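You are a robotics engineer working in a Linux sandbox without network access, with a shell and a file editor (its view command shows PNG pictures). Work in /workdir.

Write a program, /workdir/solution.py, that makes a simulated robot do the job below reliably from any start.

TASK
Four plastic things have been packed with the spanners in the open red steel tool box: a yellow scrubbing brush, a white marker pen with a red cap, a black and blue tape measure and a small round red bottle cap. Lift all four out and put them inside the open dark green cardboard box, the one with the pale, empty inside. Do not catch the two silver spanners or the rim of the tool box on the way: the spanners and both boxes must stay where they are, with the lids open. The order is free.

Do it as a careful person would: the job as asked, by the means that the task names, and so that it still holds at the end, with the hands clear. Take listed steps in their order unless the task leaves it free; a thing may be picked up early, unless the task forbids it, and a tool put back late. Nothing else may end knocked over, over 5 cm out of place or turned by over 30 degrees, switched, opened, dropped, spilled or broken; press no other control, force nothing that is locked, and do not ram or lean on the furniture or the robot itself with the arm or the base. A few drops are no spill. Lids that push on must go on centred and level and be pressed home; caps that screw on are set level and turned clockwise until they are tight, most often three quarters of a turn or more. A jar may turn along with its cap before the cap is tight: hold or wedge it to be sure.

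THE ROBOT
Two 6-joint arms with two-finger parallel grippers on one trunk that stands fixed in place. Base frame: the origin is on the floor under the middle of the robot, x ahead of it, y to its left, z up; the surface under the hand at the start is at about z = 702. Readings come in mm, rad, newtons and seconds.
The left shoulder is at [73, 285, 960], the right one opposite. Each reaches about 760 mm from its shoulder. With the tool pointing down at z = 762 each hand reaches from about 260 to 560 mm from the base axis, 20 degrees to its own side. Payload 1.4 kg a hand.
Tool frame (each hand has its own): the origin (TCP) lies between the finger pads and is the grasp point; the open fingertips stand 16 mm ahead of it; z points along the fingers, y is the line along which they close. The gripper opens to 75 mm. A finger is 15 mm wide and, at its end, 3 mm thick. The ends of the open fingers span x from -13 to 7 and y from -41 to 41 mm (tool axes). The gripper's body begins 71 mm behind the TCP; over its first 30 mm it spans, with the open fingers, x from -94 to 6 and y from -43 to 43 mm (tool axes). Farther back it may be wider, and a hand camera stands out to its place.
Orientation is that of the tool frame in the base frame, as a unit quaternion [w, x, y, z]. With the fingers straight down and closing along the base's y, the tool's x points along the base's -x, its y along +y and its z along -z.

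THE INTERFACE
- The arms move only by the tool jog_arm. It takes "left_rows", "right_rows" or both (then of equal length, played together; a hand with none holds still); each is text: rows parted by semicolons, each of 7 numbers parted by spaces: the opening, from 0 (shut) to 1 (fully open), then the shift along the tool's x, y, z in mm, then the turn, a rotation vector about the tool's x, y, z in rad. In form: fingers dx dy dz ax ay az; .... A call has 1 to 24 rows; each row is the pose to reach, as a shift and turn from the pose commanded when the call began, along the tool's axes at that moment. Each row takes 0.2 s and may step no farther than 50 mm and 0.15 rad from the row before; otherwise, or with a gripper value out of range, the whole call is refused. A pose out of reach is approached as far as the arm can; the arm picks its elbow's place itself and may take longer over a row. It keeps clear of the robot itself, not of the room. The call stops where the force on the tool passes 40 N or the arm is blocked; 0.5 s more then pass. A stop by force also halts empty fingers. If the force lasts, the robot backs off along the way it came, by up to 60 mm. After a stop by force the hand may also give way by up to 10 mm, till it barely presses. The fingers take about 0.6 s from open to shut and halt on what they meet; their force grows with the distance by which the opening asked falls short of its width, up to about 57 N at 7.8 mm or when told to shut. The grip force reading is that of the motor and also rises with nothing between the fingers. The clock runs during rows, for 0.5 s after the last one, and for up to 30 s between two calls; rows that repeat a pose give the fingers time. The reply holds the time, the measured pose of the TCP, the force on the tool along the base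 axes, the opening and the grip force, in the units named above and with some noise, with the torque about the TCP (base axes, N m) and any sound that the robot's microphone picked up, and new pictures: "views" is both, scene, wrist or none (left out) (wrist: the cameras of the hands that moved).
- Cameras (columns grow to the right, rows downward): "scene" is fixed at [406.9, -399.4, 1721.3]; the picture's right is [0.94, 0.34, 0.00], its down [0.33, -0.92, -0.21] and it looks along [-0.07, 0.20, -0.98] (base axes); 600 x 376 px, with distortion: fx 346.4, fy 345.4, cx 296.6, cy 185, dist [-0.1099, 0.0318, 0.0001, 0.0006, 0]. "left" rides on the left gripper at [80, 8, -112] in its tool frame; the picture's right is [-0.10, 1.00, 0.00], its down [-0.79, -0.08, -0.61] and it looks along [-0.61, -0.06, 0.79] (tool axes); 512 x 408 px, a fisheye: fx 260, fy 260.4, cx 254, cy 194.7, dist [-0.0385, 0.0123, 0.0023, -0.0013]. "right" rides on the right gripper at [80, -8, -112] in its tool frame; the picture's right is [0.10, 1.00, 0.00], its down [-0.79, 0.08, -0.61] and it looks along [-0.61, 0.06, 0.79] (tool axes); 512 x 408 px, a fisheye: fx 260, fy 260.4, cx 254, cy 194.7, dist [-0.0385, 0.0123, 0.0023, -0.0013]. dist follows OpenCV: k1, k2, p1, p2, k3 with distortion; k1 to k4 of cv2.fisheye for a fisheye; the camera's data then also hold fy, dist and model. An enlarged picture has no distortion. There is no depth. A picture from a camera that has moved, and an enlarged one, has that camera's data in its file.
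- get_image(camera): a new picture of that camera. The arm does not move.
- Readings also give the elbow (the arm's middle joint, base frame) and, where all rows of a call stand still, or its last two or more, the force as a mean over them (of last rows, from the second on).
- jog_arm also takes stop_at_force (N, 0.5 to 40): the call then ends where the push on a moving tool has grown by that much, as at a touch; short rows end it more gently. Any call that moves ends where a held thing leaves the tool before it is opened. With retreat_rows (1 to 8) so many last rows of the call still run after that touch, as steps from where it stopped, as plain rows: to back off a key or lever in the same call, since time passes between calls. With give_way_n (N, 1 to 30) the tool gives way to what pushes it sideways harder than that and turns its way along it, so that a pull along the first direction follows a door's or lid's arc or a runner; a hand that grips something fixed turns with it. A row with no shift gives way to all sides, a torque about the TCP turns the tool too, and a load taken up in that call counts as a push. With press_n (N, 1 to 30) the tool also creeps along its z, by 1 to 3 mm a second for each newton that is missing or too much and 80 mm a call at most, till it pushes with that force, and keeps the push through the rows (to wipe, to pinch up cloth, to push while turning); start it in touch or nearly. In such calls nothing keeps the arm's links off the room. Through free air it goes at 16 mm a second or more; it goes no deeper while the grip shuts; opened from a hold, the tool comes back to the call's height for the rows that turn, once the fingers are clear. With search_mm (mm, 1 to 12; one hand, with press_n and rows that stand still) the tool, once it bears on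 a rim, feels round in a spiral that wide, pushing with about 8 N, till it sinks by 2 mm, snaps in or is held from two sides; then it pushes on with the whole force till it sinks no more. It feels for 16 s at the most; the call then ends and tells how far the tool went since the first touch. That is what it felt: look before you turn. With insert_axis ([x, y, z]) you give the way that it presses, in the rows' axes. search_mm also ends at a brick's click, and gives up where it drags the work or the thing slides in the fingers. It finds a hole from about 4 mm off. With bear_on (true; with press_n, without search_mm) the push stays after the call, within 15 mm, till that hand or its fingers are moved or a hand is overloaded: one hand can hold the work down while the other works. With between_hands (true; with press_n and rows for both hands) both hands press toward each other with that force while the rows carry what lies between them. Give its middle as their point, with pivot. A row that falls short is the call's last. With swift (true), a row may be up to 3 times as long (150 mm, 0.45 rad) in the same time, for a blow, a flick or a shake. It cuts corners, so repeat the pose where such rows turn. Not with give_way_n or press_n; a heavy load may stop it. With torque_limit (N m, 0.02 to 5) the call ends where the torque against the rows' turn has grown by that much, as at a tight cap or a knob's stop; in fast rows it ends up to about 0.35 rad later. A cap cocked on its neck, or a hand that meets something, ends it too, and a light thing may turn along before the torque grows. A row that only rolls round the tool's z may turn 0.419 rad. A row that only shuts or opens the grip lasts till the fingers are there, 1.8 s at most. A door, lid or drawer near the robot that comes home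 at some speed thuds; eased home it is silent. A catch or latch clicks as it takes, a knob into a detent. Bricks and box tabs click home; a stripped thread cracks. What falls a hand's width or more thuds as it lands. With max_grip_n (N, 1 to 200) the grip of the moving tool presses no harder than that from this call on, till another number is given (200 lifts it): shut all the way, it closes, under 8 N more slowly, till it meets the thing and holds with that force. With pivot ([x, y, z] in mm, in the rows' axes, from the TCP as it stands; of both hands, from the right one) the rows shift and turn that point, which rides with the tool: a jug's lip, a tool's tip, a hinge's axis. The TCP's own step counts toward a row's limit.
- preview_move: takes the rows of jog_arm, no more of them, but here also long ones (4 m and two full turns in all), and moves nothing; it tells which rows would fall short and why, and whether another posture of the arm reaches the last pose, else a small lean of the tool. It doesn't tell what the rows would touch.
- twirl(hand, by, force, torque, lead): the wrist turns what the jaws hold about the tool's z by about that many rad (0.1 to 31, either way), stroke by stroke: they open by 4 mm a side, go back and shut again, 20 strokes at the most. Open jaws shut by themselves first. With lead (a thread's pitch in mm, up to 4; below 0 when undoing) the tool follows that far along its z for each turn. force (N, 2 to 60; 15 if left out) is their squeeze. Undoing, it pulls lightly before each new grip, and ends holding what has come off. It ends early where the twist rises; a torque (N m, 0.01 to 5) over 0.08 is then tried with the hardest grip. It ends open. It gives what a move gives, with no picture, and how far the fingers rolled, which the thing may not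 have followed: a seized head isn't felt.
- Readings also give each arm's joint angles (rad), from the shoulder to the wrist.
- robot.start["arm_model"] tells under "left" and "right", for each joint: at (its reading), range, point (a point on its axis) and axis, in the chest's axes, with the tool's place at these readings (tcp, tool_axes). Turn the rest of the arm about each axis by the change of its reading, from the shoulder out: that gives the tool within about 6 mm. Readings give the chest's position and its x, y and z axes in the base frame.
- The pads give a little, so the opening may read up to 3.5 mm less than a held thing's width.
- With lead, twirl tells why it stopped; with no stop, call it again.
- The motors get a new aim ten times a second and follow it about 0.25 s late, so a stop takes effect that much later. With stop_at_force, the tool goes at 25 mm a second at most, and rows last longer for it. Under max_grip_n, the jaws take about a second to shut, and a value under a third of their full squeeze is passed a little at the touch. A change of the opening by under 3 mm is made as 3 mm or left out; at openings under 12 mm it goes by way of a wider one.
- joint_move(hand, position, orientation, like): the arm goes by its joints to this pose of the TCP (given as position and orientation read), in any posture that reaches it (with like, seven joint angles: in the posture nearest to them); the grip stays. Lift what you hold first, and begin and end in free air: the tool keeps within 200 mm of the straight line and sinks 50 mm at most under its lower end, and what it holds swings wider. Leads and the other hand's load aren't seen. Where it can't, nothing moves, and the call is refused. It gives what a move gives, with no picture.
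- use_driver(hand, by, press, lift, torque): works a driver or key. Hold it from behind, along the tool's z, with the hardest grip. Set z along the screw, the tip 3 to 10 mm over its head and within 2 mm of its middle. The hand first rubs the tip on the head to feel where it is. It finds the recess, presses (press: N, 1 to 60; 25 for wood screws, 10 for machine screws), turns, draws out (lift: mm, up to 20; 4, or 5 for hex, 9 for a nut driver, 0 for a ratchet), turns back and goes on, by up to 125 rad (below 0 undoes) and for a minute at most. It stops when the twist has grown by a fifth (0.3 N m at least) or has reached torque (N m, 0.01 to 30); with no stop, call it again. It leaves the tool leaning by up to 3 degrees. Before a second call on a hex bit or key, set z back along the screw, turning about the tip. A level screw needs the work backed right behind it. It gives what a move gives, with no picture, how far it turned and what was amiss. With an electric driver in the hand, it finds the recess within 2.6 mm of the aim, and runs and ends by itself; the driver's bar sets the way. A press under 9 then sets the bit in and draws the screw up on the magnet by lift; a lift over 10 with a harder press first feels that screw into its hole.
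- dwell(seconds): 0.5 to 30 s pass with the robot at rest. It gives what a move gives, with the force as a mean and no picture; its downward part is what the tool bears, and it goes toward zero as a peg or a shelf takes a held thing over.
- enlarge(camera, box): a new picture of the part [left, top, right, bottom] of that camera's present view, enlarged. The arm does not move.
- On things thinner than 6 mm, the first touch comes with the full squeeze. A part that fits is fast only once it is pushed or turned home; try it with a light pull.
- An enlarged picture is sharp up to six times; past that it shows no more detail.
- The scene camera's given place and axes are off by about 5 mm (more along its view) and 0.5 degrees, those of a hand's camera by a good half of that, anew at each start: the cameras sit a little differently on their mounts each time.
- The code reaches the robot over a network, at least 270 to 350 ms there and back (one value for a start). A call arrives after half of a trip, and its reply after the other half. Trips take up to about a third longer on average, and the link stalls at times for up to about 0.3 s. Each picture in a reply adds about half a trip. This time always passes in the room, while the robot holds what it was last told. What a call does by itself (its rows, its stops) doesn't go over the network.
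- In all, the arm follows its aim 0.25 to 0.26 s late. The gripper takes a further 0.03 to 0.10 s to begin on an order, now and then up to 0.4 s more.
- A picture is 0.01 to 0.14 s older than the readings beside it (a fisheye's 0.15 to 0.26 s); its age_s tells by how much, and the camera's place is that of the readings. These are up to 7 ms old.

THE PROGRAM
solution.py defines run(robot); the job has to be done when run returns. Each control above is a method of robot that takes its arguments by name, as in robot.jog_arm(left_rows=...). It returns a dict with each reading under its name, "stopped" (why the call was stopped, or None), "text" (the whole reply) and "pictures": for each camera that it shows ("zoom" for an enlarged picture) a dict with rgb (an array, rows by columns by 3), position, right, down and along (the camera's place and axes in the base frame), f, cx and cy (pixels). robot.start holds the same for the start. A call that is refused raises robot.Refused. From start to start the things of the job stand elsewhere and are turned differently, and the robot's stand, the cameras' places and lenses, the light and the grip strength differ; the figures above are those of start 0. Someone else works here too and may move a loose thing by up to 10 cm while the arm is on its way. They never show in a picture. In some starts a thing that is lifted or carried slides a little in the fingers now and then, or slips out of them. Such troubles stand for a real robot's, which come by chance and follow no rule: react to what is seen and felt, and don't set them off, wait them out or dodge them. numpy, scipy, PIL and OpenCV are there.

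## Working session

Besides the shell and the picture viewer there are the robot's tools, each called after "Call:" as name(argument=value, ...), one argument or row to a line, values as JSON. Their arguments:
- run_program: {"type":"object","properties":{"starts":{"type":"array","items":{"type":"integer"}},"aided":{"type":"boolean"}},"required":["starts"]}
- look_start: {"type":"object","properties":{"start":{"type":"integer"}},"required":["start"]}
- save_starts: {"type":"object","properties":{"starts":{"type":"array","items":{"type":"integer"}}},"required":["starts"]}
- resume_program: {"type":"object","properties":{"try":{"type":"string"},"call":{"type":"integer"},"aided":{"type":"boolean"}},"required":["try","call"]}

Start 0 reads:
time_s: 0.0
left_position: [273.3, 19.7, 965.9]
left_orientation: [0.003, 0.0, 1.0, -0.002]
left_wrist_force: [0.7, -0.2, 0.0]
left_wrist_torque: [0.0, 0.04, 0.01]
left_opening: 74.9
left_grip_force: 0.0
left_joint angles: [0.829, 0.415, 0.0, 1.375, 1.342, 1.573, 0.829]
left_elbow: [146.1, 207.0, 1202.0]
right_position: [267.2, -289.4, 989.0]
right_orientation: [0.001, 0.0, 1.0, 0.004]
right_wrist_force: [0.2, -1.1, 0.7]
right_wrist_torque: [0.02, 0.02, 0.02]
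right_opening: 74.9
right_grip_force: 0.0
right_joint angles: [0.037, -0.082, 0.0, 1.868, 1.353, 1.564, 0.037]
right_elbow: [59.0, -299.9, 1223.0]
chest position: [0.1, -0.0, 960.0]
chest axes: [[1.0, 0.0, 0.0], [0.0, 1.0, 0.0], [0.0, 0.0, 1.0]]
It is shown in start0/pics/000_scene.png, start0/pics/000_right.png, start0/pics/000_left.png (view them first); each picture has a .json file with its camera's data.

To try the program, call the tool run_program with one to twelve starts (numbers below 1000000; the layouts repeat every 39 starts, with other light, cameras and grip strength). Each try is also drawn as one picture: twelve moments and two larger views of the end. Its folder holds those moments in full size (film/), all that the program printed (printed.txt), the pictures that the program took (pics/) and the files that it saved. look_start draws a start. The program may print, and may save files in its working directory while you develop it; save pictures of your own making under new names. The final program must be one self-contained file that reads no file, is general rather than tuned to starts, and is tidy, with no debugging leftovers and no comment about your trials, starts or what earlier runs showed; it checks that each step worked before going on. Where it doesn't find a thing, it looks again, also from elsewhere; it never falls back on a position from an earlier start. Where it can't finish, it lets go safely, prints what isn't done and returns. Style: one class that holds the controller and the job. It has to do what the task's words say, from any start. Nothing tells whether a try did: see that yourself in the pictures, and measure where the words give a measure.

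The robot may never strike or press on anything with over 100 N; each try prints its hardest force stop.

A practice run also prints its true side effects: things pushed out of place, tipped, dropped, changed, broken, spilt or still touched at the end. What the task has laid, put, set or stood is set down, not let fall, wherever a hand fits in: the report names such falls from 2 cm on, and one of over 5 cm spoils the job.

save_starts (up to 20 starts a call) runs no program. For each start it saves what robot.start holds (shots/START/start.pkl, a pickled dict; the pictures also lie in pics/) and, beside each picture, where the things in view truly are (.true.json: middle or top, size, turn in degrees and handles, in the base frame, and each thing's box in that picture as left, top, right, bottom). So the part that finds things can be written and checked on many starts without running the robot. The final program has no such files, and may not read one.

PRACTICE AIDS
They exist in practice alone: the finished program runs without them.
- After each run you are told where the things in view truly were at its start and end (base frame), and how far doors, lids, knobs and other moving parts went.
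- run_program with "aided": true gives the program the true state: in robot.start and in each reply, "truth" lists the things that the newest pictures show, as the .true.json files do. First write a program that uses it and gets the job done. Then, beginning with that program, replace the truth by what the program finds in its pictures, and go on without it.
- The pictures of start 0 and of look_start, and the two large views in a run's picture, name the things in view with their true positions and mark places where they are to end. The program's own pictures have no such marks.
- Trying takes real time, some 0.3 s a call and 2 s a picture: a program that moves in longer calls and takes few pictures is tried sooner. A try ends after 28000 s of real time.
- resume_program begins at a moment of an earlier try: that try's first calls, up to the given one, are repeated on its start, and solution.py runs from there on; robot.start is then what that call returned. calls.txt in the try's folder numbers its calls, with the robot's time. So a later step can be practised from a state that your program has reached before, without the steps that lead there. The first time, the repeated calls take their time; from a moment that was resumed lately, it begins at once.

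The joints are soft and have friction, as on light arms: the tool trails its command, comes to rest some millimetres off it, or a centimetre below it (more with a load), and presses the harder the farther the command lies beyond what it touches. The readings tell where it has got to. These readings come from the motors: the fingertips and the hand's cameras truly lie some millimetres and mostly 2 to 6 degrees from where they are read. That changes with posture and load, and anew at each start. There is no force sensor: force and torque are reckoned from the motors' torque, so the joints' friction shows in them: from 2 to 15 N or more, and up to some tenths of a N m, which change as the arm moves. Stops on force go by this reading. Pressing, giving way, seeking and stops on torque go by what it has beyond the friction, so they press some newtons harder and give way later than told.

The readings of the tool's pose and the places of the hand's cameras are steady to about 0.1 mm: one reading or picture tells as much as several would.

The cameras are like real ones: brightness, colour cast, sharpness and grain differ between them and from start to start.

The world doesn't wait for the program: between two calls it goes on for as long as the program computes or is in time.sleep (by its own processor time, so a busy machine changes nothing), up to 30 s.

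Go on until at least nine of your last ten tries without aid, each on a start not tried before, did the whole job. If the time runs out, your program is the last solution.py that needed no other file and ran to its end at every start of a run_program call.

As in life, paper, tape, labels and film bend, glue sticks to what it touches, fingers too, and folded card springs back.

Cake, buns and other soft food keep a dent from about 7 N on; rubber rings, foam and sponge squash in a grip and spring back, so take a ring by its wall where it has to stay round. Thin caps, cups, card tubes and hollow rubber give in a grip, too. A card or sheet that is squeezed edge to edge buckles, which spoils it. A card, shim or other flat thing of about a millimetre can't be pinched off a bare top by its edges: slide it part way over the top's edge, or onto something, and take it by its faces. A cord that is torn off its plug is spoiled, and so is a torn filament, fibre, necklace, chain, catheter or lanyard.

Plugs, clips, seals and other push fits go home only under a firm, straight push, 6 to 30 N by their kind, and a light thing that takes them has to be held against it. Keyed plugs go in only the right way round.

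```bash
cd /workdir; ls -laR . | head -50; cat start0/pics/*.json; nproc; free -g; python3 -c "import numpy, scipy, cv2, PIL; print(numpy.__version__, scipy.__version__, cv2.__version__, PIL.__version__)"; pip list 2>/dev/null
```

```text
.:
total 16
drwxr-xr-x  4 agent agent 4096 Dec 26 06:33 .
drwxr-xr-x 22 root  root  4096 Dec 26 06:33 ..
drwxr-xr-x  2 agent agent 4096 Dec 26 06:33 pics
drwxr-xr-x  3 agent agent 4096 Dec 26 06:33 start0

./pics:
total 8
drwxr-xr-x 2 agent agent 4096 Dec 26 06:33 .
drwxr-xr-x 4 agent agent 4096 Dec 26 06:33 ..

./start0:
total 12
drwxr-xr-x 3 agent agent 4096 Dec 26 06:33 .
drwxr-xr-x 4 agent agent 4096 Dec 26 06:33 ..
drwxr-xr-x 2 agent agent 4096 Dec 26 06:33 pics

./start0/pics:
total 1044
drwxr-xr-x 2 agent agent   4096 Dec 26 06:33 .
drwxr-xr-x 3 agent agent   4096 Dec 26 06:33 ..
-rw-r--r-- 1 agent agent    272 Jan  1  1970 000_left.json
-rw-r--r-- 1 agent agent 311002 Jan  1  1970 000_left.png
-rw-r--r-- 1 agent agent    274 Jan  1  1970 000_right.json
-rw-r--r-- 1 agent agent 349265 Jan  1  1970 000_right.png
-rw-r--r-- 1 agent agent    273 Jan  1  1970 000_scene.json
-rw-r--r-- 1 agent agent 384638 Jan  1  1970 000_scene.png
{"position": [192.1, 27.7, 1076.3], "right": [0.0972, 0.9953, -0.0039], "down": [0.7824, -0.074, 0.6183], "along": [0.615, -0.0631, -0.7859], "f": 260.0, "cx": 254.0, "cy": 194.7, "fy": 260.4, "dist": [-0.0385, 0.0123, 0.0023, -0.0013], "model": "fisheye", "age_s": 0.189}{"position": [187.8, -297.6, 1100.1], "right": [-0.0987, 0.9951, 0.0061], "down": [0.7849, 0.0741, 0.6151], "along": [0.6117, 0.0656, -0.7884], "f": 260.0, "cx": 254.0, "cy": 194.7, "fy": 260.4, "dist": [-0.0385, 0.0123, 0.0023, -0.0013], "model": "fisheye", "age_s": 0.183}{"position": [406.9, -399.4, 1721.3], "right": [0.9415, 0.3369, 0.0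], "down": [0.3293, -0.9204, -0.2108], "along": [-0.071, 0.1985, -0.9775], "f": 346.4, "cx": 296.6, "cy": 185.0, "fy": 345.4, "dist": [-0.1099, 0.0318, 0.0001, 0.0006, 0], "model": "radial", "age_s": 0.115}2
               total        used        free      shared  buff/cache   available
Mem:               3           0           3           0           0           3
Swap:              0           0           0
2.3.5 1.16.1 4.12.0 12.3.0
```

View /workdir/start0/pics/000_scene.png

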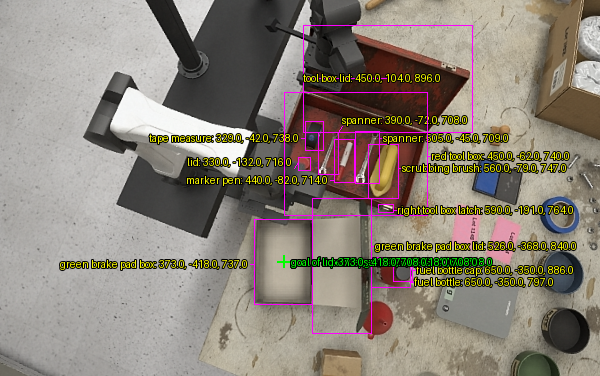

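View /workdir/start0/pics/000_right.png

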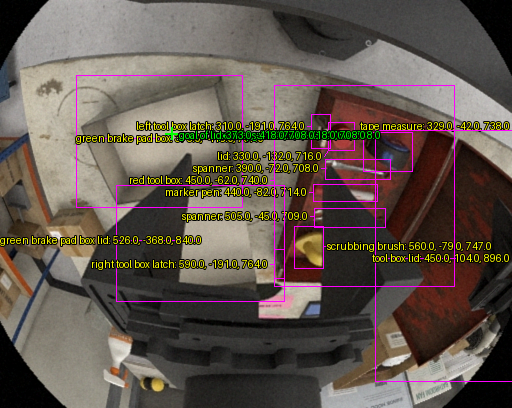

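View /workdir/start0/pics/000_left.png

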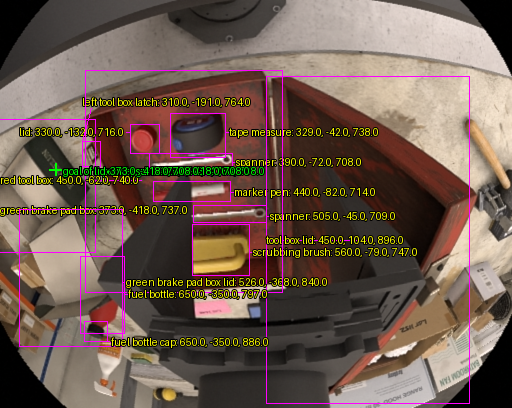

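Call:
save_starts(
  starts=[0,1,2,3,4,5,6,7,8,9,10,11,12,13,14,15,16,17,18,19],
)

```text
shots/0: start.pkl, pics/000_scene.true.json, pics/000_right.true.json, pics/000_left.true.json
shots/1: start.pkl, pics/000_scene.true.json, pics/000_right.true.json, pics/000_left.true.json
shots/2: start.pkl, pics/000_scene.true.json, pics/000_right.true.json, pics/000_left.true.json
shots/3: start.pkl, pics/000_scene.true.json, pics/000_right.true.json, pics/000_left.true.json
shots/4: start.pkl, pics/000_scene.true.json, pics/000_right.true.json, pics/000_left.true.json
shots/5: start.pkl, pics/000_scene.true.json, pics/000_right.true.json, pics/000_left.true.json
shots/6: start.pkl, pics/000_scene.true.json, pics/000_right.true.json, pics/000_left.true.json
shots/7: start.pkl, pics/000_scene.true.json, pics/000_right.true.json, pics/000_left.true.json
shots/8: start.pkl, pics/000_scene.true.json, pics/000_right.true.json, pics/000_left.true.json
shots/9: start.pkl, pics/000_scene.true.json, pics/000_right.true.json, pics/000_left.true.json
shots/10: start.pkl, pics/000_scene.true.json, pics/000_right.true.json, pics/000_left.true.json
shots/11: start.pkl, pics/000_scene.true.json, pics/000_right.true.json, pics/000_left.true.json
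shots/12: start.pkl, pics/000_scene.true.json, pics/000_right.true.json, pics/000_left.true.json
shots/13: start.pkl, pics/000_scene.true.json, pics/000_right.true.json, pics/000_left.true.json
shots/14: start.pkl, pics/000_scene.true.json, pics/000_right.true.json, pics/000_left.true.json
shots/15: start.pkl, pics/000_scene.true.json, pics/000_right.true.json, pics/000_left.true.json
start 16: the simulator could not run this start; take another
shots/17: start.pkl, pics/000_scene.true.json, pics/000_right.true.json, pics/000_left.true.json
shots/18: start.pkl, pics/000_scene.true.json, pics/000_right.true.json, pics/000_left.true.json
shots/19: start.pkl, pics/000_scene.true.json, pics/000_right.true.json, pics/000_left.true.json
```

Call:
save_starts(
  starts=[20,21,22,23,24,25,26,27,28,29,30,31,32,33,34,35,36,37,38,55],
)

```text
shots/20: start.pkl, pics/000_scene.true.json, pics/000_right.true.json, pics/000_left.true.json
shots/21: start.pkl, pics/000_scene.true.json, pics/000_right.true.json, pics/000_left.true.json
shots/22: start.pkl, pics/000_scene.true.json, pics/000_right.true.json, pics/000_left.true.json
shots/23: start.pkl, pics/000_scene.true.json, pics/000_right.true.json, pics/000_left.true.json
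shots/24: start.pkl, pics/000_scene.true.json, pics/000_right.true.json, pics/000_left.true.json
shots/25: start.pkl, pics/000_scene.true.json, pics/000_right.true.json, pics/000_left.true.json
shots/26: start.pkl, pics/000_scene.true.json, pics/000_right.true.json, pics/000_left.true.json
shots/27: start.pkl, pics/000_scene.true.json, pics/000_right.true.json, pics/000_left.true.json
shots/28: start.pkl, pics/000_scene.true.json, pics/000_right.true.json, pics/000_left.true.json
shots/29: start.pkl, pics/000_scene.true.json, pics/000_right.true.json, pics/000_left.true.json
shots/30: start.pkl, pics/000_scene.true.json, pics/000_right.true.json, pics/000_left.true.json
shots/31: start.pkl, pics/000_scene.true.json, pics/000_right.true.json, pics/000_left.true.json
shots/32: start.pkl, pics/000_scene.true.json, pics/000_right.true.json, pics/000_left.true.json
shots/33: start.pkl, pics/000_scene.true.json, pics/000_right.true.json, pics/000_left.true.json
shots/34: start.pkl, pics/000_scene.true.json, pics/000_right.true.json, pics/000_left.true.json
shots/35: start.pkl, pics/000_scene.true.json, pics/000_right.true.json, pics/000_left.true.json
shots/36: start.pkl, pics/000_scene.true.json, pics/000_right.true.json, pics/000_left.true.json
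shots/37: start.pkl, pics/000_scene.true.json, pics/000_right.true.json, pics/000_left.true.json
shots/38: start.pkl, pics/000_scene.true.json, pics/000_right.true.json, pics/000_left.true.json
shots/55: start.pkl, pics/000_scene.true.json, pics/000_right.true.json, pics/000_left.true.json
```

```bash
cd /workdir; ls -R shots/0; cat shots/0/pics/000_scene.true.json; echo; python3 -c "
import pickle
s=pickle.load(open('shots/0/start.pkl','rb'))
for k,v in s.items():
    if k=='pictures':
        for c,p in v.items():
            print(c,{a:(b if a!='rgb' else b.shape) for a,b in p.items()})
    else: print(k,repr(v))
"
```

```text
shots/0:
pics
start.pkl

shots/0/pics:
000_left.json
000_left.png
000_left.true.json
000_right.json
000_right.png
000_right.true.json
000_scene.json
000_scene.png
000_scene.true.json
{"time_s": 0.0, "things": [{"name": "scrubbing brush", "centre": [560.0, -79.0, 747.0], "size": [163.0, 63.0, 84.0], "yaw": -90.0, "tilt": 0, "foot_top_z": [705.0, 789.0], "handles": [[560.0, -69.0, 780.0]], "box": [368, 144, 398, 198]}, {"name": "green brake pad box", "centre": [373.0, -418.0, 737.0], "size": [222.0, 152.0, 71.0], "yaw": -71.0, "tilt": 0, "foot_top_z": [702.0, 773.0], "box": [254, 219, 312, 304]}, {"name": "marker pen", "centre": [440.0, -82.0, 714.0], "size": [135.0, 20.0, 18.0], "yaw": -90.0, "tilt": 0, "foot_top_z": [705.0, 723.0], "box": [334, 139, 354, 182]}, {"name": "tape measure", "centre": [329.0, -42.0, 738.0], "size": [72.0, 32.0, 67.0], "yaw": -90.0, "tilt": 1, "foot_top_z": [705.0, 772.0], "box": [305, 121, 323, 150]}, {"name": "lid", "centre": [330.0, -132.0, 716.0], "size": [40.0, 40.0, 22.0], "yaw": -90.0, "tilt": 0, "foot_top_z": [705.0, 727.0], "box": [298, 157, 310, 170]}, {"name": "spanner", "centre": [505.0, -45.0, 709.0], "size":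 [174.0, 30.0, 9.0], "yaw": -90.0, "tilt": 1, "foot_top_z": [703.0, 714.0], "handles": [[504.0, -45.0, 709.0]], "box": [355, 131, 379, 183]}, {"name": "spanner", "centre": [390.0, -72.0, 708.0], "size": [141.0, 23.0, 7.0], "yaw": -90.0, "tilt": 1, "foot_top_z": [704.0, 713.0], "handles": [[389.0, -73.0, 708.0]], "box": [318, 132, 338, 174]}, {"name": "tool box lid", "centre": [450.0, 104.0, 896.0], "handles": [[472.0, 132.0, 891.0]], "moves": "turns", "axis": [-1.0, 0.0, 0.0], "pivot": [450.0, 62.0, 778.0], "now": 100.0, "shut_open": [0.0, 100.0], "box": [303, 25, 472, 132]}, {"name": "left tool box latch", "centre": [310.0, -191.0, 764.0], "handles": [[310.0, -193.0, 790.0]], "moves": "turns", "axis": [1.0, 0.0, 0.0], "pivot": [310.0, -188.0, 746.0], "now": 0.0, "shut_open": [0.0, 60.0]}, {"name": "green brake pad box lid", "centre": [526.0, -368.0, 840.0], "handles": [[554.0, -357.0, 893.0]], "moves": "turns", "axis": [-0.32, 0.95, 0.0], "pivot": [445.0, -394.0, 776.0], "now": 150.0, "shut_open": [0.0, 150.0], "box": [312, 198, 371, 333]}, {"name": "red tool box", "centre": [450.0, -62.0, 740.0], "size": [385.0, 243.0, 76.0], "yaw": 0.0, "tilt": 0, "foot_top_z": [702.0, 778.0], "box": [284, 92, 427, 215]}, {"name": "fuel bottle cap", "centre": [650.0, -350.0, 886.0], "size": [38.0, 38.0, 20.0], "yaw": -90.0, "tilt": 0, "foot_top_z": [876.0, 896.0], "box": [393, 264, 412, 281]}, {"name": "right tool box latch", "centre": [590.0, -191.0, 764.0], "handles": [[590.0, -193.0, 790.0]], "moves": "turns", "axis": [1.0, 0.0, 0.0], "pivot": [590.0, -188.0, 746.0], "now": 0.0, "shut_open": [0.0, 60.0], "box": [378, 204, 393, 212]}, {"name": "fuel bottle", "centre": [650.0, -350.0, 797.0], "size": [72.0, 71.0, 190.0], "yaw": -90.0, "tilt": 0, "foot_top_z": [702.0, 892.0], "box": [371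, 257, 410, 287]}]}
stopped None
text 'time_s: 0.0\nleft_position: [273.3, 19.7, 965.9]\nleft_orientation: [0.003, 0.0, 1.0, -0.002]\nleft_wrist_force: [0.7, -0.2, 0.0]\nleft_wrist_torque: [0.0, 0.04, 0.01]\nleft_opening: 74.9\nleft_grip_force: 0.0\nleft_joint angles: [0.829, 0.415, 0.0, 1.375, 1.342, 1.573, 0.829]\nleft_elbow: [146.1, 207.0, 1202.0]\nright_position: [267.2, -289.4, 989.0]\nright_orientation: [0.001, 0.0, 1.0, 0.004]\nright_wrist_force: [0.2, -1.1, 0.7]\nright_wrist_torque: [0.02, 0.02, 0.02]\nright_opening: 74.9\nright_grip_force: 0.0\nright_joint angles: [0.037, -0.082, 0.0, 1.868, 1.353, 1.564, 0.037]\nright_elbow: [59.0, -299.9, 1223.0]\nchest position: [0.1, -0.0, 960.0]\nchest axes: [[1.0, 0.0, 0.0], [0.0, 1.0, 0.0], [0.0, 0.0, 1.0]]'
time_s 0.0
left_position [273.3, 19.7, 965.9]
left_orientation [0.003, 0.0, 1.0, -0.002]
left_wrist_force [0.7, -0.2, 0.0]
left_wrist_torque [0.0, 0.04, 0.01]
left_opening 74.9
left_grip_force 0.0
left_joint angles [0.829, 0.415, 0.0, 1.375, 1.342, 1.573, 0.829]
left_elbow [146.1, 207.0, 1202.0]
right_position [267.2, -289.4, 989.0]
right_orientation [0.001, 0.0, 1.0, 0.004]
right_wrist_force [0.2, -1.1, 0.7]
right_wrist_torque [0.02, 0.02, 0.02]
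right_opening 74.9
right_grip_force 0.0
right_joint angles [0.037, -0.082, 0.0, 1.868, 1.353, 1.564, 0.037]
right_elbow [59.0, -299.9, 1223.0]
chest position [0.1, -0.0, 960.0]
chest axes [[1.0, 0.0, 0.0], [0.0, 1.0, 0.0], [0.0, 0.0, 1.0]]
scene {'position': array([ 406.9, -399.4, 1721.3]), 'right': array([0.9415, 0.3369, 0.    ]), 'down': array([ 0.3293, -0.9204, -0.2108]), 'along': array([-0.071 ,  0.1985, -0.9775]), 'f': 346.4, 'cx': 296.6, 'cy': 185.0, 'fy': 345.4, 'dist': array([-1.099e-01,  3.180e-02,  1.000e-04,  6.000e-04,  0.000e+00]), 'model': 'radial', 'age_s': 0.115, 'rgb': (376, 600, 3)}
right {'position': array([ 187.8, -297.6, 1100.1]), 'right': array([-0.0987,  0.9951,  0.0061]), 'down': array([0.7849, 0.0741, 0.6151]), 'along': array([ 0.6117,  0.0656, -0.7884]), 'f': 260.0, 'cx': 254.0, 'cy': 194.7, 'fy': 260.4, 'dist': array([-0.0385,  0.0123,  0.0023, -0.0013]), 'model': 'fisheye', 'age_s': 0.183, 'rgb': (408, 512, 3)}
left {'position': array([ 192.1,   27.7, 1076.3]), 'right': array([ 0.0972,  0.9953, -0.0039]), 'down': array([ 0.7824, -0.074 ,  0.6183]), 'along': array([ 0.615 , -0.0631, -0.7859]), 'f': 260.0, 'cx': 254.0, 'cy': 194.7, 'fy': 260.4, 'dist': array([-0.0385,  0.0123,  0.0023, -0.0013]), 'model': 'fisheye', 'age_s': 0.189, 'rgb': (408, 512, 3)}
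arm_model {'left': {'at': [0.82903, 0.41574, 0.0, 1.37567, 1.34268, 1.57272, 0.82833], 'range': [[-2.58309, 3.01942], [-1.53589, 2.05949], [0.0, 0.0], [0.03491, 3.05433], [-1.53589, 1.53589], [0.03491, 3.10669], [-2.05949, 2.05949]], 'point': [[60.0, 300.0, -40.9], [73.5, 285.2, 0.0], [73.5, 285.2, 0.0], [145.5, 206.6, 241.5], [315.9, 20.7, 246.4], [343.0, -8.8, 172.8], [316.5, 20.1, 137.2]], 'axis': [[0.0, 0.0, -1.0], [0.7373, 0.6756, 0.0], [0.0, 0.0, 0.0], [0.7373, 0.6756, 0.0], [0.7373, 0.6756, 0.0], [0.6756, -0.7372, 0.0076], [-0.0065, 0.0043, 1.0]], 'slides': [False, False, False, False, False, False, False], 'tcp': [273.4, 19.6, 5.9], 'tool_axes': [[-1.0, 0.0006, -0.0066], [0.0007, 1.0, -0.0042], [0.0065, -0.0043, -1.0]]}, 'right': {'at': [0.03752, -0.08133, 0.0, 1.8675, 1.35263, 1.56416, 0.037], 'range': [[-2.58309, 3.01942], [-1.53589, 2.05949], [0.0, 0.0], [0.03491, 3.05433], [-1.53589, 1.53589], [0.03491, 3.10669], [-2.05949, 2.05949]], 'point': [[60.0, -300.0, -40.9], [80.0, -299.2, 0.0], [80.0, -299.2, 0.0], [58.6, -300.0, 263.1], [310.5, -290.6, 269.4], [350.2, -289.1, 195.5], [310.8, -290.4, 160.1]], 'axis': [[0.0, 0.0, 1.0], [-0.0375, 0.9993, 0.0], [0.0, 0.0, 0.0], [-0.0375, 0.9993, 0.0], [-0.0375, 0.9993, 0.0], [-0.9993, -0.0375, -0.0028], [0.0026, 0.0068, -1.0]], 'slides': [False, False, False, False, False, False, False], 'tcp': [267.2, -289.5, 29.0], 'tool_axes': [[-1.0, -0.0006, -0.0026], [-0.0006, 1.0, 0.0068], [0.0026, 0.0068, -1.0]]}}
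```

```bash
cd /workdir; cat > tab.py <<'E'
import json,pickle,os,glob,numpy as np
def truth(s):
    d={}
    for c in ['scene','left','right']:
        for t in json.load(open(f'shots/{s}/pics/000_{c}.true.json'))['things']:
            k=t['name']
            if k=='spanner': k+= 'L' if t['size'][0]>160 else 'S'
            d.setdefault(k,t)
    return d
starts=sorted(int(x) for x in os.listdir('shots'))
if __name__=='__main__':
  for s in starts:
    d=truth(s); st=pickle.load(open(f'shots/{s}/start.pkl','rb'))
    print('==',s,'L',st['left_position'],'R',st['right_position'],'chest',st['chest position'],'cam',st['pictures']['scene']['position'], st['pictures']['scene']['f'])
    for k in sorted(d):
        t=d[k]
        if 'latch' in k: continue
        print('   ',k,t['centre'],t.get('size'),t.get('yaw'),t.get('tilt'),t.get('foot_top_z'),t.get('now',''),t.get('axis',''))
E
python3 tab.py | head -150
```

```text
== 0 L [273.3, 19.7, 965.9] R [267.2, -289.4, 989.0] chest [0.1, -0.0, 960.0] cam [ 406.9 -399.4 1721.3] 346.4
    fuel bottle [650.0, -350.0, 797.0] [72.0, 71.0, 190.0] -90.0 0 [702.0, 892.0]  
    fuel bottle cap [650.0, -350.0, 886.0] [38.0, 38.0, 20.0] -90.0 0 [876.0, 896.0]  
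    green brake pad box [373.0, -418.0, 737.0] [222.0, 152.0, 71.0] -71.0 0 [702.0, 773.0]  
    green brake pad box lid [526.0, -368.0, 840.0] None None None None 150.0 [-0.32, 0.95, 0.0]
    lid [330.0, -132.0, 716.0] [40.0, 40.0, 22.0] -90.0 0 [705.0, 727.0]  
    marker pen [440.0, -82.0, 714.0] [135.0, 20.0, 18.0] -90.0 0 [705.0, 723.0]  
    red tool box [450.0, -62.0, 740.0] [385.0, 243.0, 76.0] 0.0 0 [702.0, 778.0]  
    scrubbing brush [560.0, -79.0, 747.0] [163.0, 63.0, 84.0] -90.0 0 [705.0, 789.0]  
    spannerL [505.0, -45.0, 709.0] [174.0, 30.0, 9.0] -90.0 1 [703.0, 714.0]  
    spannerS [390.0, -72.0, 708.0] [141.0, 23.0, 7.0] -90.0 1 [704.0, 713.0]  
    tape measure [329.0, -42.0, 738.0] [72.0, 32.0, 67.0] -90.0 1 [705.0, 772.0]  
    tool box lid [450.0, 104.0, 896.0] None None None None 100.0 [-1.0, 0.0, 0.0]
== 1 L [313.9, 112.7, 964.2] R [333.8, -210.0, 964.3] chest [0.1, -0.1, 960.2] cam [  77.3  -67.4 1679.3] 408.5
    fuel bottle [650.0, -300.0, 797.0] [72.0, 71.0, 190.0] -90.0 0 [702.0, 892.0]  
    fuel bottle cap [650.0, -300.0, 886.0] [38.0, 38.0, 20.0] -90.0 0 [876.0, 896.0]  
    green brake pad box [344.0, -266.0, 737.0] [222.0, 152.0, 71.0] -111.0 0 [702.0, 773.0]  
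    green brake pad box lid [494.0, -326.0, 840.0] None None None None 150.0 [0.36, 0.93, 0.0]
    lid [282.0, -50.0, 716.0] [40.0, 40.0, 22.0] -90.0 0 [705.0, 727.0]  
    marker pen [392.0, 0.0, 714.0] [135.0, 20.0, 18.0] -90.0 0 [705.0, 723.0]  
    red tool box [402.0, 20.0, 740.0] [385.0, 243.0, 76.0] 0.0 0 [702.0, 778.0]  
    scrubbing brush [512.0, 3.0, 747.0] [163.0, 63.0, 84.0] -90.0 0 [705.0, 789.0]  
    spannerL [457.0, 37.0, 709.0] [174.0, 30.0, 9.0] -90.0 1 [703.0, 714.0]  
    spannerS [342.0, 10.0, 708.0] [141.0, 23.0, 7.0] -90.0 1 [704.0, 713.0]  
    tape measure [282.0, 40.0, 738.0] [72.0, 32.0, 67.0] -90.0 1 [705.0, 772.0]  
    tool box lid [402.0, 186.0, 896.0] None None None None 100.0 [-1.0, 0.0, 0.0]
== 2 L [263.4, 74.3, 1018.8] R [334.8, -208.0, 964.5] chest [0.0, -0.0, 959.9] cam [ 466.8 -184.  1710.4] 355.7
    fuel bottle [600.0, -300.0, 797.0] [72.0, 71.0, 190.0] -90.0 0 [702.0, 892.0]  
    fuel bottle cap [600.0, -300.0, 886.0] [38.0, 38.0, 20.0] -90.0 0 [876.0, 896.0]  
    funnel [620.0, -440.0, 752.0] [108.0, 92.0, 100.0] -90.0 0 [702.0, 802.0]  
    green brake pad box [380.0, -330.0, 737.0] [222.0, 152.0, 71.0] 1.0 0 [702.0, 773.0]  
    green brake pad box lid [377.0, -169.0, 840.0] None None None None 150.0 [-1.0, -0.03, 0.0]
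    lid [382.0, -50.0, 716.0] [40.0, 40.0, 22.0] -90.0 0 [705.0, 727.0]  
    marker pen [492.0, 0.0, 714.0] [135.0, 20.0, 18.0] -90.0 0 [705.0, 723.0]  
    red tool box [502.0, 20.0, 740.0] [385.0, 243.0, 76.0] 0.0 0 [702.0, 778.0]  
    scrubbing brush [612.0, 3.0, 747.0] [163.0, 63.0, 84.0] -90.0 0 [705.0, 789.0]  
    spannerL [557.0, 37.0, 709.0] [174.0, 30.0, 9.0] -90.0 1 [703.0, 714.0]  
    spannerS [442.0, 10.0, 708.0] [141.0, 23.0, 7.0] -90.0 1 [704.0, 713.0]  
    tape measure [381.0, 40.0, 738.0] [72.0, 32.0, 67.0] -90.0 1 [705.0, 772.0]  
    tool box lid [502.0, 186.0, 896.0] None None None None 100.0 [-1.0, 0.0, 0.0]
== 3 L [306.2, 299.8, 996.9] R [252.0, -301.8, 996.9] chest [0.0, 0.0, 960.0] cam [ 348.8 -152.4 1824.5] 383.4
    crimper anvil [518.0, 644.0, 819.0] None None None None -0.0 [0.0, 0.0, -1.0]
    fuel bottle [600.0, -350.0, 797.0] [72.0, 71.0, 190.0] -90.0 0 [702.0, 892.0]  
    fuel bottle cap [600.0, -350.0, 886.0] [38.0, 38.0, 20.0] -90.0 0 [876.0, 896.0]  
    green brake pad box [421.0, -413.0, 737.0] [222.0, 152.0, 71.0] -180.0 0 [702.0, 773.0]  
    green brake pad box lid [420.0, -574.0, 840.0] None None None None 150.0 [1.0, 0.0, 0.0]
    lid [280.0, -240.0, 716.0] [40.0, 40.0, 22.0] -90.0 0 [705.0, 727.0]  
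    marker pen [390.0, -190.0, 714.0] [135.0, 20.0, 18.0] -90.0 0 [705.0, 723.0]  
    red tool box [400.0, -170.0, 740.0] [385.0, 243.0, 76.0] 0.0 0 [702.0, 778.0]  
    scrubbing brush [510.0, -187.0, 747.0] [163.0, 63.0, 84.0] -90.0 0 [705.0, 789.0]  
    spannerL [455.0, -153.0, 709.0] [174.0, 30.0, 9.0] -90.0 1 [703.0, 714.0]  
    spannerS [340.0, -180.0, 708.0] [141.0, 23.0, 7.0] -90.0 1 [704.0, 713.0]  
    spark plugs carton [565.0, 225.0, 729.0] [130.0, 90.0, 55.0] -99.0 0 [702.0, 757.0]  
    tape measure [279.0, -150.0, 738.0] [72.0, 32.0, 67.0] -90.0 1 [705.0, 772.0]  
    tool box lid [400.0, -4.0, 896.0] None None None None 100.0 [-1.0, 0.0, 0.0]
== 4 L [307.3, 382.1, 971.0] R [283.1, -277.8, 997.9] chest [0.2, 0.1, 960.0] cam [ 674.6 -328.  1781.8] 456.7
    fuel bottle cap [700.0, -300.0, 886.0] [38.0, 38.0, 20.0] -90.0 0 [876.0, 896.0]  
    green brake pad box [399.0, -429.0, 737.0] [222.0, 152.0, 71.0] -113.0 0 [702.0, 773.0]  
    green brake pad box lid [546.0, -495.0, 840.0] None None None None 150.0 [0.4, 0.92, 0.0]
    lid [380.0, -148.0, 716.0] [40.0, 40.0, 22.0] -90.0 0 [705.0, 727.0]  
    marker pen [490.0, -98.0, 714.0] [135.0, 20.0, 18.0] -90.0 0 [705.0, 723.0]  
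    red tool box [500.0, -78.0, 740.0] [385.0, 243.0, 76.0] 0.0 0 [702.0, 778.0]  
    scrubbing brush [610.0, -95.0, 747.0] [163.0, 63.0, 84.0] -90.0 0 [705.0, 789.0]  
    spannerL [555.0, -61.0, 709.0] [174.0, 30.0, 9.0] -90.0 1 [703.0, 714.0]  
    spannerS [440.0, -88.0, 708.0] [141.0, 23.0, 7.0] -90.0 1 [704.0, 713.0]  
    spark plugs carton [665.0, 275.0, 729.0] [130.0, 90.0, 55.0] -99.0 0 [702.0, 757.0]  
    tape measure [379.0, -58.0, 738.0] [72.0, 32.0, 67.0] -90.0 1 [705.0, 772.0]  
    tool box lid [500.0, 88.0, 896.0] None None None None 100.0 [-1.0, 0.0, 0.0]
== 5 L [263.7, 64.9, 965.1] R [301.4, -256.7, 964.1] chest [-0.1, -0.2, 960.0] cam [ 557.1 -476.6 1674.1] 355.1
    fuel bottle [700.0, -350.0, 797.0] [72.0, 71.0, 190.0] -90.0 0 [702.0, 892.0]  
    fuel bottle cap [700.0, -350.0, 886.0] [38.0, 38.0, 20.0] -90.0 0 [876.0, 896.0]  
    green brake pad box [420.0, -379.0, 737.0] [222.0, 152.0, 71.0] 153.0 0 [702.0, 773.0]  
    green brake pad box lid [346.0, -522.0, 840.0] None None None None 150.0 [0.89, -0.45, 0.0]
    lid [421.0, -100.0, 716.0] [40.0, 40.0, 22.0] -90.0 0 [705.0, 727.0]  
    marker pen [531.0, -50.0, 714.0] [135.0, 20.0, 18.0] -90.0 0 [705.0, 723.0]  
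    red tool box [541.0, -30.0, 740.0] [385.0, 243.0, 76.0] 0.0 0 [702.0, 778.0]  
    scrubbing brush [651.0, -47.0, 747.0] [163.0, 63.0, 84.0] -90.0 0 [705.0, 789.0]  
    spannerL [596.0, -13.0, 709.0] [174.0, 30.0, 9.0] -90.0 1 [703.0, 714.0]  
    spannerS [481.0, -40.0, 708.0] [141.0, 23.0, 7.0] -90.0 1 [704.0, 713.0]  
    tape measure [420.0, -10.0, 738.0] [72.0, 32.0, 67.0] -90.0 1 [705.0, 772.0]  
    tool box lid [541.0, 136.0, 896.0] None None None None 100.0 [-1.0, 0.0, 0.0]
== 6 L [282.5, 430.7, 963.1] R [290.0, -165.1, 1002.0] chest [-0.1, -0.1, 960.1] cam [ 437.9  -52.  1829.2] 433.7
    crimper anvil [569.0, 694.0, 819.0] None None None None -0.0 [0.0, 0.0, -1.0]
    crimper jaws [533.0, 689.0, 728.0] None None None None -0.0 [0.13, -0.99, 0.0]
    fuel bottle cap [650.0, -300.0, 886.0] [38.0, 38.0, 20.0] -90.0 0 [876.0, 896.0]  
    green brake pad box [386.0, -321.0, 737.0] [222.0, 152.0, 71.0] -127.0 0 [702.0, 773.0]  
    green brake pad box lid [515.0, -419.0, 840.0] None None None None 150.0 [0.6, 0.8, 0.0]
    lid [378.0, -50.0, 716.0] [40.0, 40.0, 22.0] -90.0 0 [705.0, 727.0]  
    marker pen [488.0, 0.0, 714.0] [135.0, 20.0, 18.0] -90.0 0 [705.0, 723.0]  
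    red tool box [498.0, 20.0, 740.0] [385.0, 243.0, 76.0] 0.0 0 [702.0, 778.0]  
    rubber mallet [444.0, 653.0, 732.0] [336.0, 94.0, 63.0] -126.0 17 [670.0, 795.0]  
    scrubbing brush [608.0, 3.0, 747.0] [163.0, 63.0, 84.0] -90.0 0 [705.0, 789.0]  
    spannerL [553.0, 37.0, 709.0] [174.0, 30.0, 9.0] -90.0 1 [703.0, 714.0]  
    spannerS [438.0, 10.0, 708.0] [141.0, 23.0, 7.0] -90.0 1 [704.0, 713.0]  
    tape measure [377.0, 40.0, 738.0] [72.0, 32.0, 67.0] -90.0 1 [705.0, 772.0]  
    tool box lid [498.0, 186.0, 896.0] None None None None 100.0 [-1.0, 0.0, 0.0]
== 7 L [284.5, 431.8, 1017.3] R [279.9, -183.5, 963.9] chest [0.0, -0.1, 959.9] cam [ 637.1  -90.9 1820. ] 430.2
    crimper anvil [569.0, 694.0, 819.0] None None None None -0.0 [0.0, 0.0, -1.0]
    fuel bottle [650.0, -300.0, 797.0] [72.0, 71.0, 190.0] -90.0 0 [702.0, 892.0]  
    fuel bottle cap [650.0, -300.0, 886.0] [38.0, 38.0, 20.0] -90.0 0 [876.0, 896.0]  
    green brake pad box [470.0, -353.0, 737.0] [222.0, 152.0, 71.0] 82.0 0 [702.0, 773.0]  
    green brake pad box lid [310.0, -330.0, 840.0] None None None None 150.0 [-0.14, -0.99, 0.0]
    lid [423.0, -50.0, 716.0] [40.0, 40.0, 22.0] -90.0 0 [705.0, 727.0]  
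    marker pen [533.0, 0.0, 714.0] [135.0, 20.0, 18.0] -90.0 0 [705.0, 723.0]  
    red tool box [543.0, 20.0, 740.0] [385.0, 243.0, 76.0] 0.0 0 [702.0, 778.0]  
    rubber mallet [444.0, 653.0, 732.0] [336.0, 94.0, 63.0] -126.0 17 [670.0, 795.0]  
    scrubbing brush [653.0, 3.0, 747.0] [163.0, 63.0, 84.0] -90.0 0 [705.0, 789.0]  
    spannerL [598.0, 37.0, 709.0] [174.0, 30.0, 9.0] -90.0 1 [703.0, 714.0]  
    spannerS [483.0, 10.0, 708.0] [141.0, 23.0, 7.0] -90.0 1 [704.0, 713.0]  
    tape measure [422.0, 40.0, 738.0] [72.0, 32.0, 67.0] -90.0 1 [705.0, 772.0]  
    tool box lid [543.0, 186.0, 896.0] None None None None 100.0 [-1.0, 0.0, 0.0]
== 8 L [302.9, 141.4, 964.5] R [311.4, -116.5, 965.0] chest [-0.2, -0.0, 960.1] cam [ 679.8  -84.2 1690.5] 400.4
    fuel bottle cap [700.0, -250.0, 886.0] [38.0, 38.0, 20.0] -90.0 0 [876.0, 896.0]  
    green brake pad box [427.0, -223.0, 737.0] [222.0, 152.0, 71.0] -112.0 0 [702.0, 773.0]  
    green brake pad box lid [576.0, -286.0, 840.0] None None None None 150.0 [0.38, 0.92, 0.0]
    lid [467.0, 0.0, 716.0] [40.0, 40.0, 22.0] -90.0 0 [705.0, 727.0]  
    marker pen [577.0, 50.0, 714.0] [135.0, 20.0, 18.0] -90.0 0 [705.0, 723.0]  
    red tool box [587.0, 70.0, 740.0] [385.0, 243.0, 76.0] 0.0 0 [702.0, 778.0]  
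    scrubbing brush [697.0, 53.0, 747.0] [163.0, 63.0, 84.0] -90.0 0 [705.0, 789.0]  
    spannerL [642.0, 87.0, 709.0] [174.0, 30.0, 9.0] -90.0 1 [703.0, 714.0]  
    spannerS [527.0, 60.0, 708.0] [141.0, 23.0, 7.0] -90.0 1 [704.0, 713.0]  
    tape measure [466.0, 90.0, 738.0] [72.0, 32.0, 67.0] -90.0 1 [705.0, 772.0]  
    tool box lid [587.0, 236.0, 896.0] None None None None 100.0 [-1.0, 0.0, 0.0]
== 9 L [265.6, 61.9, 1021.1] R [318.5, -232.9, 1020.7] chest [0.0, -0.2, 960.0] cam [ 782.4 -190.1 2132.1] 356.4
    green brake pad box [1357.0, -465.0, 778.0] [222.0, 152.0, 71.0] 57.0 39 [702.0, 853.0]  
    lid [380.0, -149.0, 716.0] [40.0, 40.0, 22.0] -90.0 0 [705.0, 727.0]  
    marker pen [490.0, -99.0, 714.0] [135.0, 20.0, 18.0] -90.0 0 [705.0, 723.0]  
    red tool box [500.0, -79.0, 740.0] [385.0, 243.0, 76.0] 0.0 0 [702.0, 778.0]  
    scrubbing brush [610.0, -96.0, 747.0] [163.0, 63.0, 84.0] -90.0 0 [705.0, 789.0]  
    spannerL [555.0, -62.0, 709.0] [174.0, 30.0, 9.0] -90.0 1 [703.0, 714.0]  
    spannerS [440.0, -89.0, 708.0] [141.0, 23.0, 7.0] -90.0 1 [704.0, 713.0]  
    tape measure [379.0, -59.0, 738.0] [72.0, 32.0, 67.0] -90.0 1 [705.0, 772.0]  
    tool box lid [500.0, 87.0, 896.0] None None None None 100.0 [-1.0, 0.0, 0.0]
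== 10 L [299.1, 400.9, 962.8] R [295.0, -262.0, 964.8] chest [0.0, -0.0, 960.1] cam [ 387.6 -215.4 2201.2] 459.9
    crimper anvil [519.0, 694.0, 819.0] None None None None -0.0 [0.0, 0.0, -1.0]
    fuel bottle [600.0, -300.0, 797.0] [72.0, 71.0, 190.0] -90.0 0 [702.0, 892.0]  
    fuel bottle cap [600.0, -300.0, 886.0] [38.0, 38.0, 20.0] -90.0 0 [876.0, 896.0]  
    green brake pad box [383.0, -359.0, 737.0] [222.0, 152.0, 71.0] -121.0 0 [702.0, 773.0]  
    green brake pad box lid [521.0, -442.0, 840.0] None None None None 150.0 [0.51, 0.86, 0.0]
    lid [280.0, -91.0, 716.0] [40.0, 40.0, 22.0] -90.0 0 [705.0, 727.0]  
    marker pen [390.0, -41.0, 714.0] [135.0, 20.0, 18.0] -90.0 0 [705.0, 723.0]  
    red tool box [400.0, -21.0, 740.0] [385.0, 243.0, 76.0] 0.0 0 [702.0, 778.0]  
    scrubbing brush [510.0, -38.0, 747.0] [163.0, 63.0, 84.0] -90.0 0 [705.0, 789.0]  
    spannerL [455.0, -4.0, 709.0] [174.0, 30.0, 9.0] -90.0 1 [703.0, 714.0]  
    spannerS [340.0, -31.0, 708.0] [141.0, 23.0, 7.0] -90.0 1 [704.0, 713.0]  
    spark plugs carton [565.0, 275.0, 729.0] [130.0, 90.0, 55.0] -99.0 0 [702.0, 757.0]  
    tape measure [279.0, -1.0, 738.0] [72.0, 32.0, 67.0] -90.0 1 [705.0, 772.0]  
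    tool box lid [400.0, 145.0, 896.0] None None None None 100.0 [-1.0, 0.0, 0.0]
== 11 L [268.1, 51.2, 988.7] R [312.7, -243.6, 1007.8] chest [0.0, -0.0, 960.1] cam [ 202.1 -274.3 2079.4] 459.9
    fuel bottle cap [700.0, -300.0, 886.0] [38.0, 38.0, 20.0] -90.0 0 [876.0, 896.0]  Traceback (most recent call last):
  File "/workdir/tab.py", line 18, in <module>
    print('   ',k,t['centre'],t.get('size'),t.get('yaw'),t.get('tilt'),t.get('foot_top_z'),t.get('now',''),t.get('axis',''))
    ~~~~~^^^^^^^^^^^^^^^^^^^^^^^^^^^^^^^^^^^^^^^^^^^^^^^^^^^^^^^^^^^^^^^^^^^^^^^^^^^^^^^^^^^^^^^^^^^^^^^^^^^^^^^^^^^^^^^^^^^
BrokenPipeError: [Errno 32] Broken pipe
```

```bash
cd /workdir; mkdir -p v; python3 -c "
import pickle,cv2,numpy as np
from tab import starts
for g in range(0,len(starts),9):
    ims=[]
    for s in starts[g:g+9]:
        im=pickle.load(open(f'shots/{s}/start.pkl','rb'))['pictures']['scene']['rgb'][:,:,::-1].copy()
        im=cv2.resize(im,(600,376))
        cv2.putText(im,str(s),(5,25),0,0.8,(0,0,255),2); ims.append(im)
    while len(ims)<9: ims.append(np.zeros_like(ims[0]))
    cv2.imwrite(f'v/scene{g//9}.png',np.vstack([np.hstack(ims[i:i+3]) for i in (0,3,6)]))
"
```

```text
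(no output)
```

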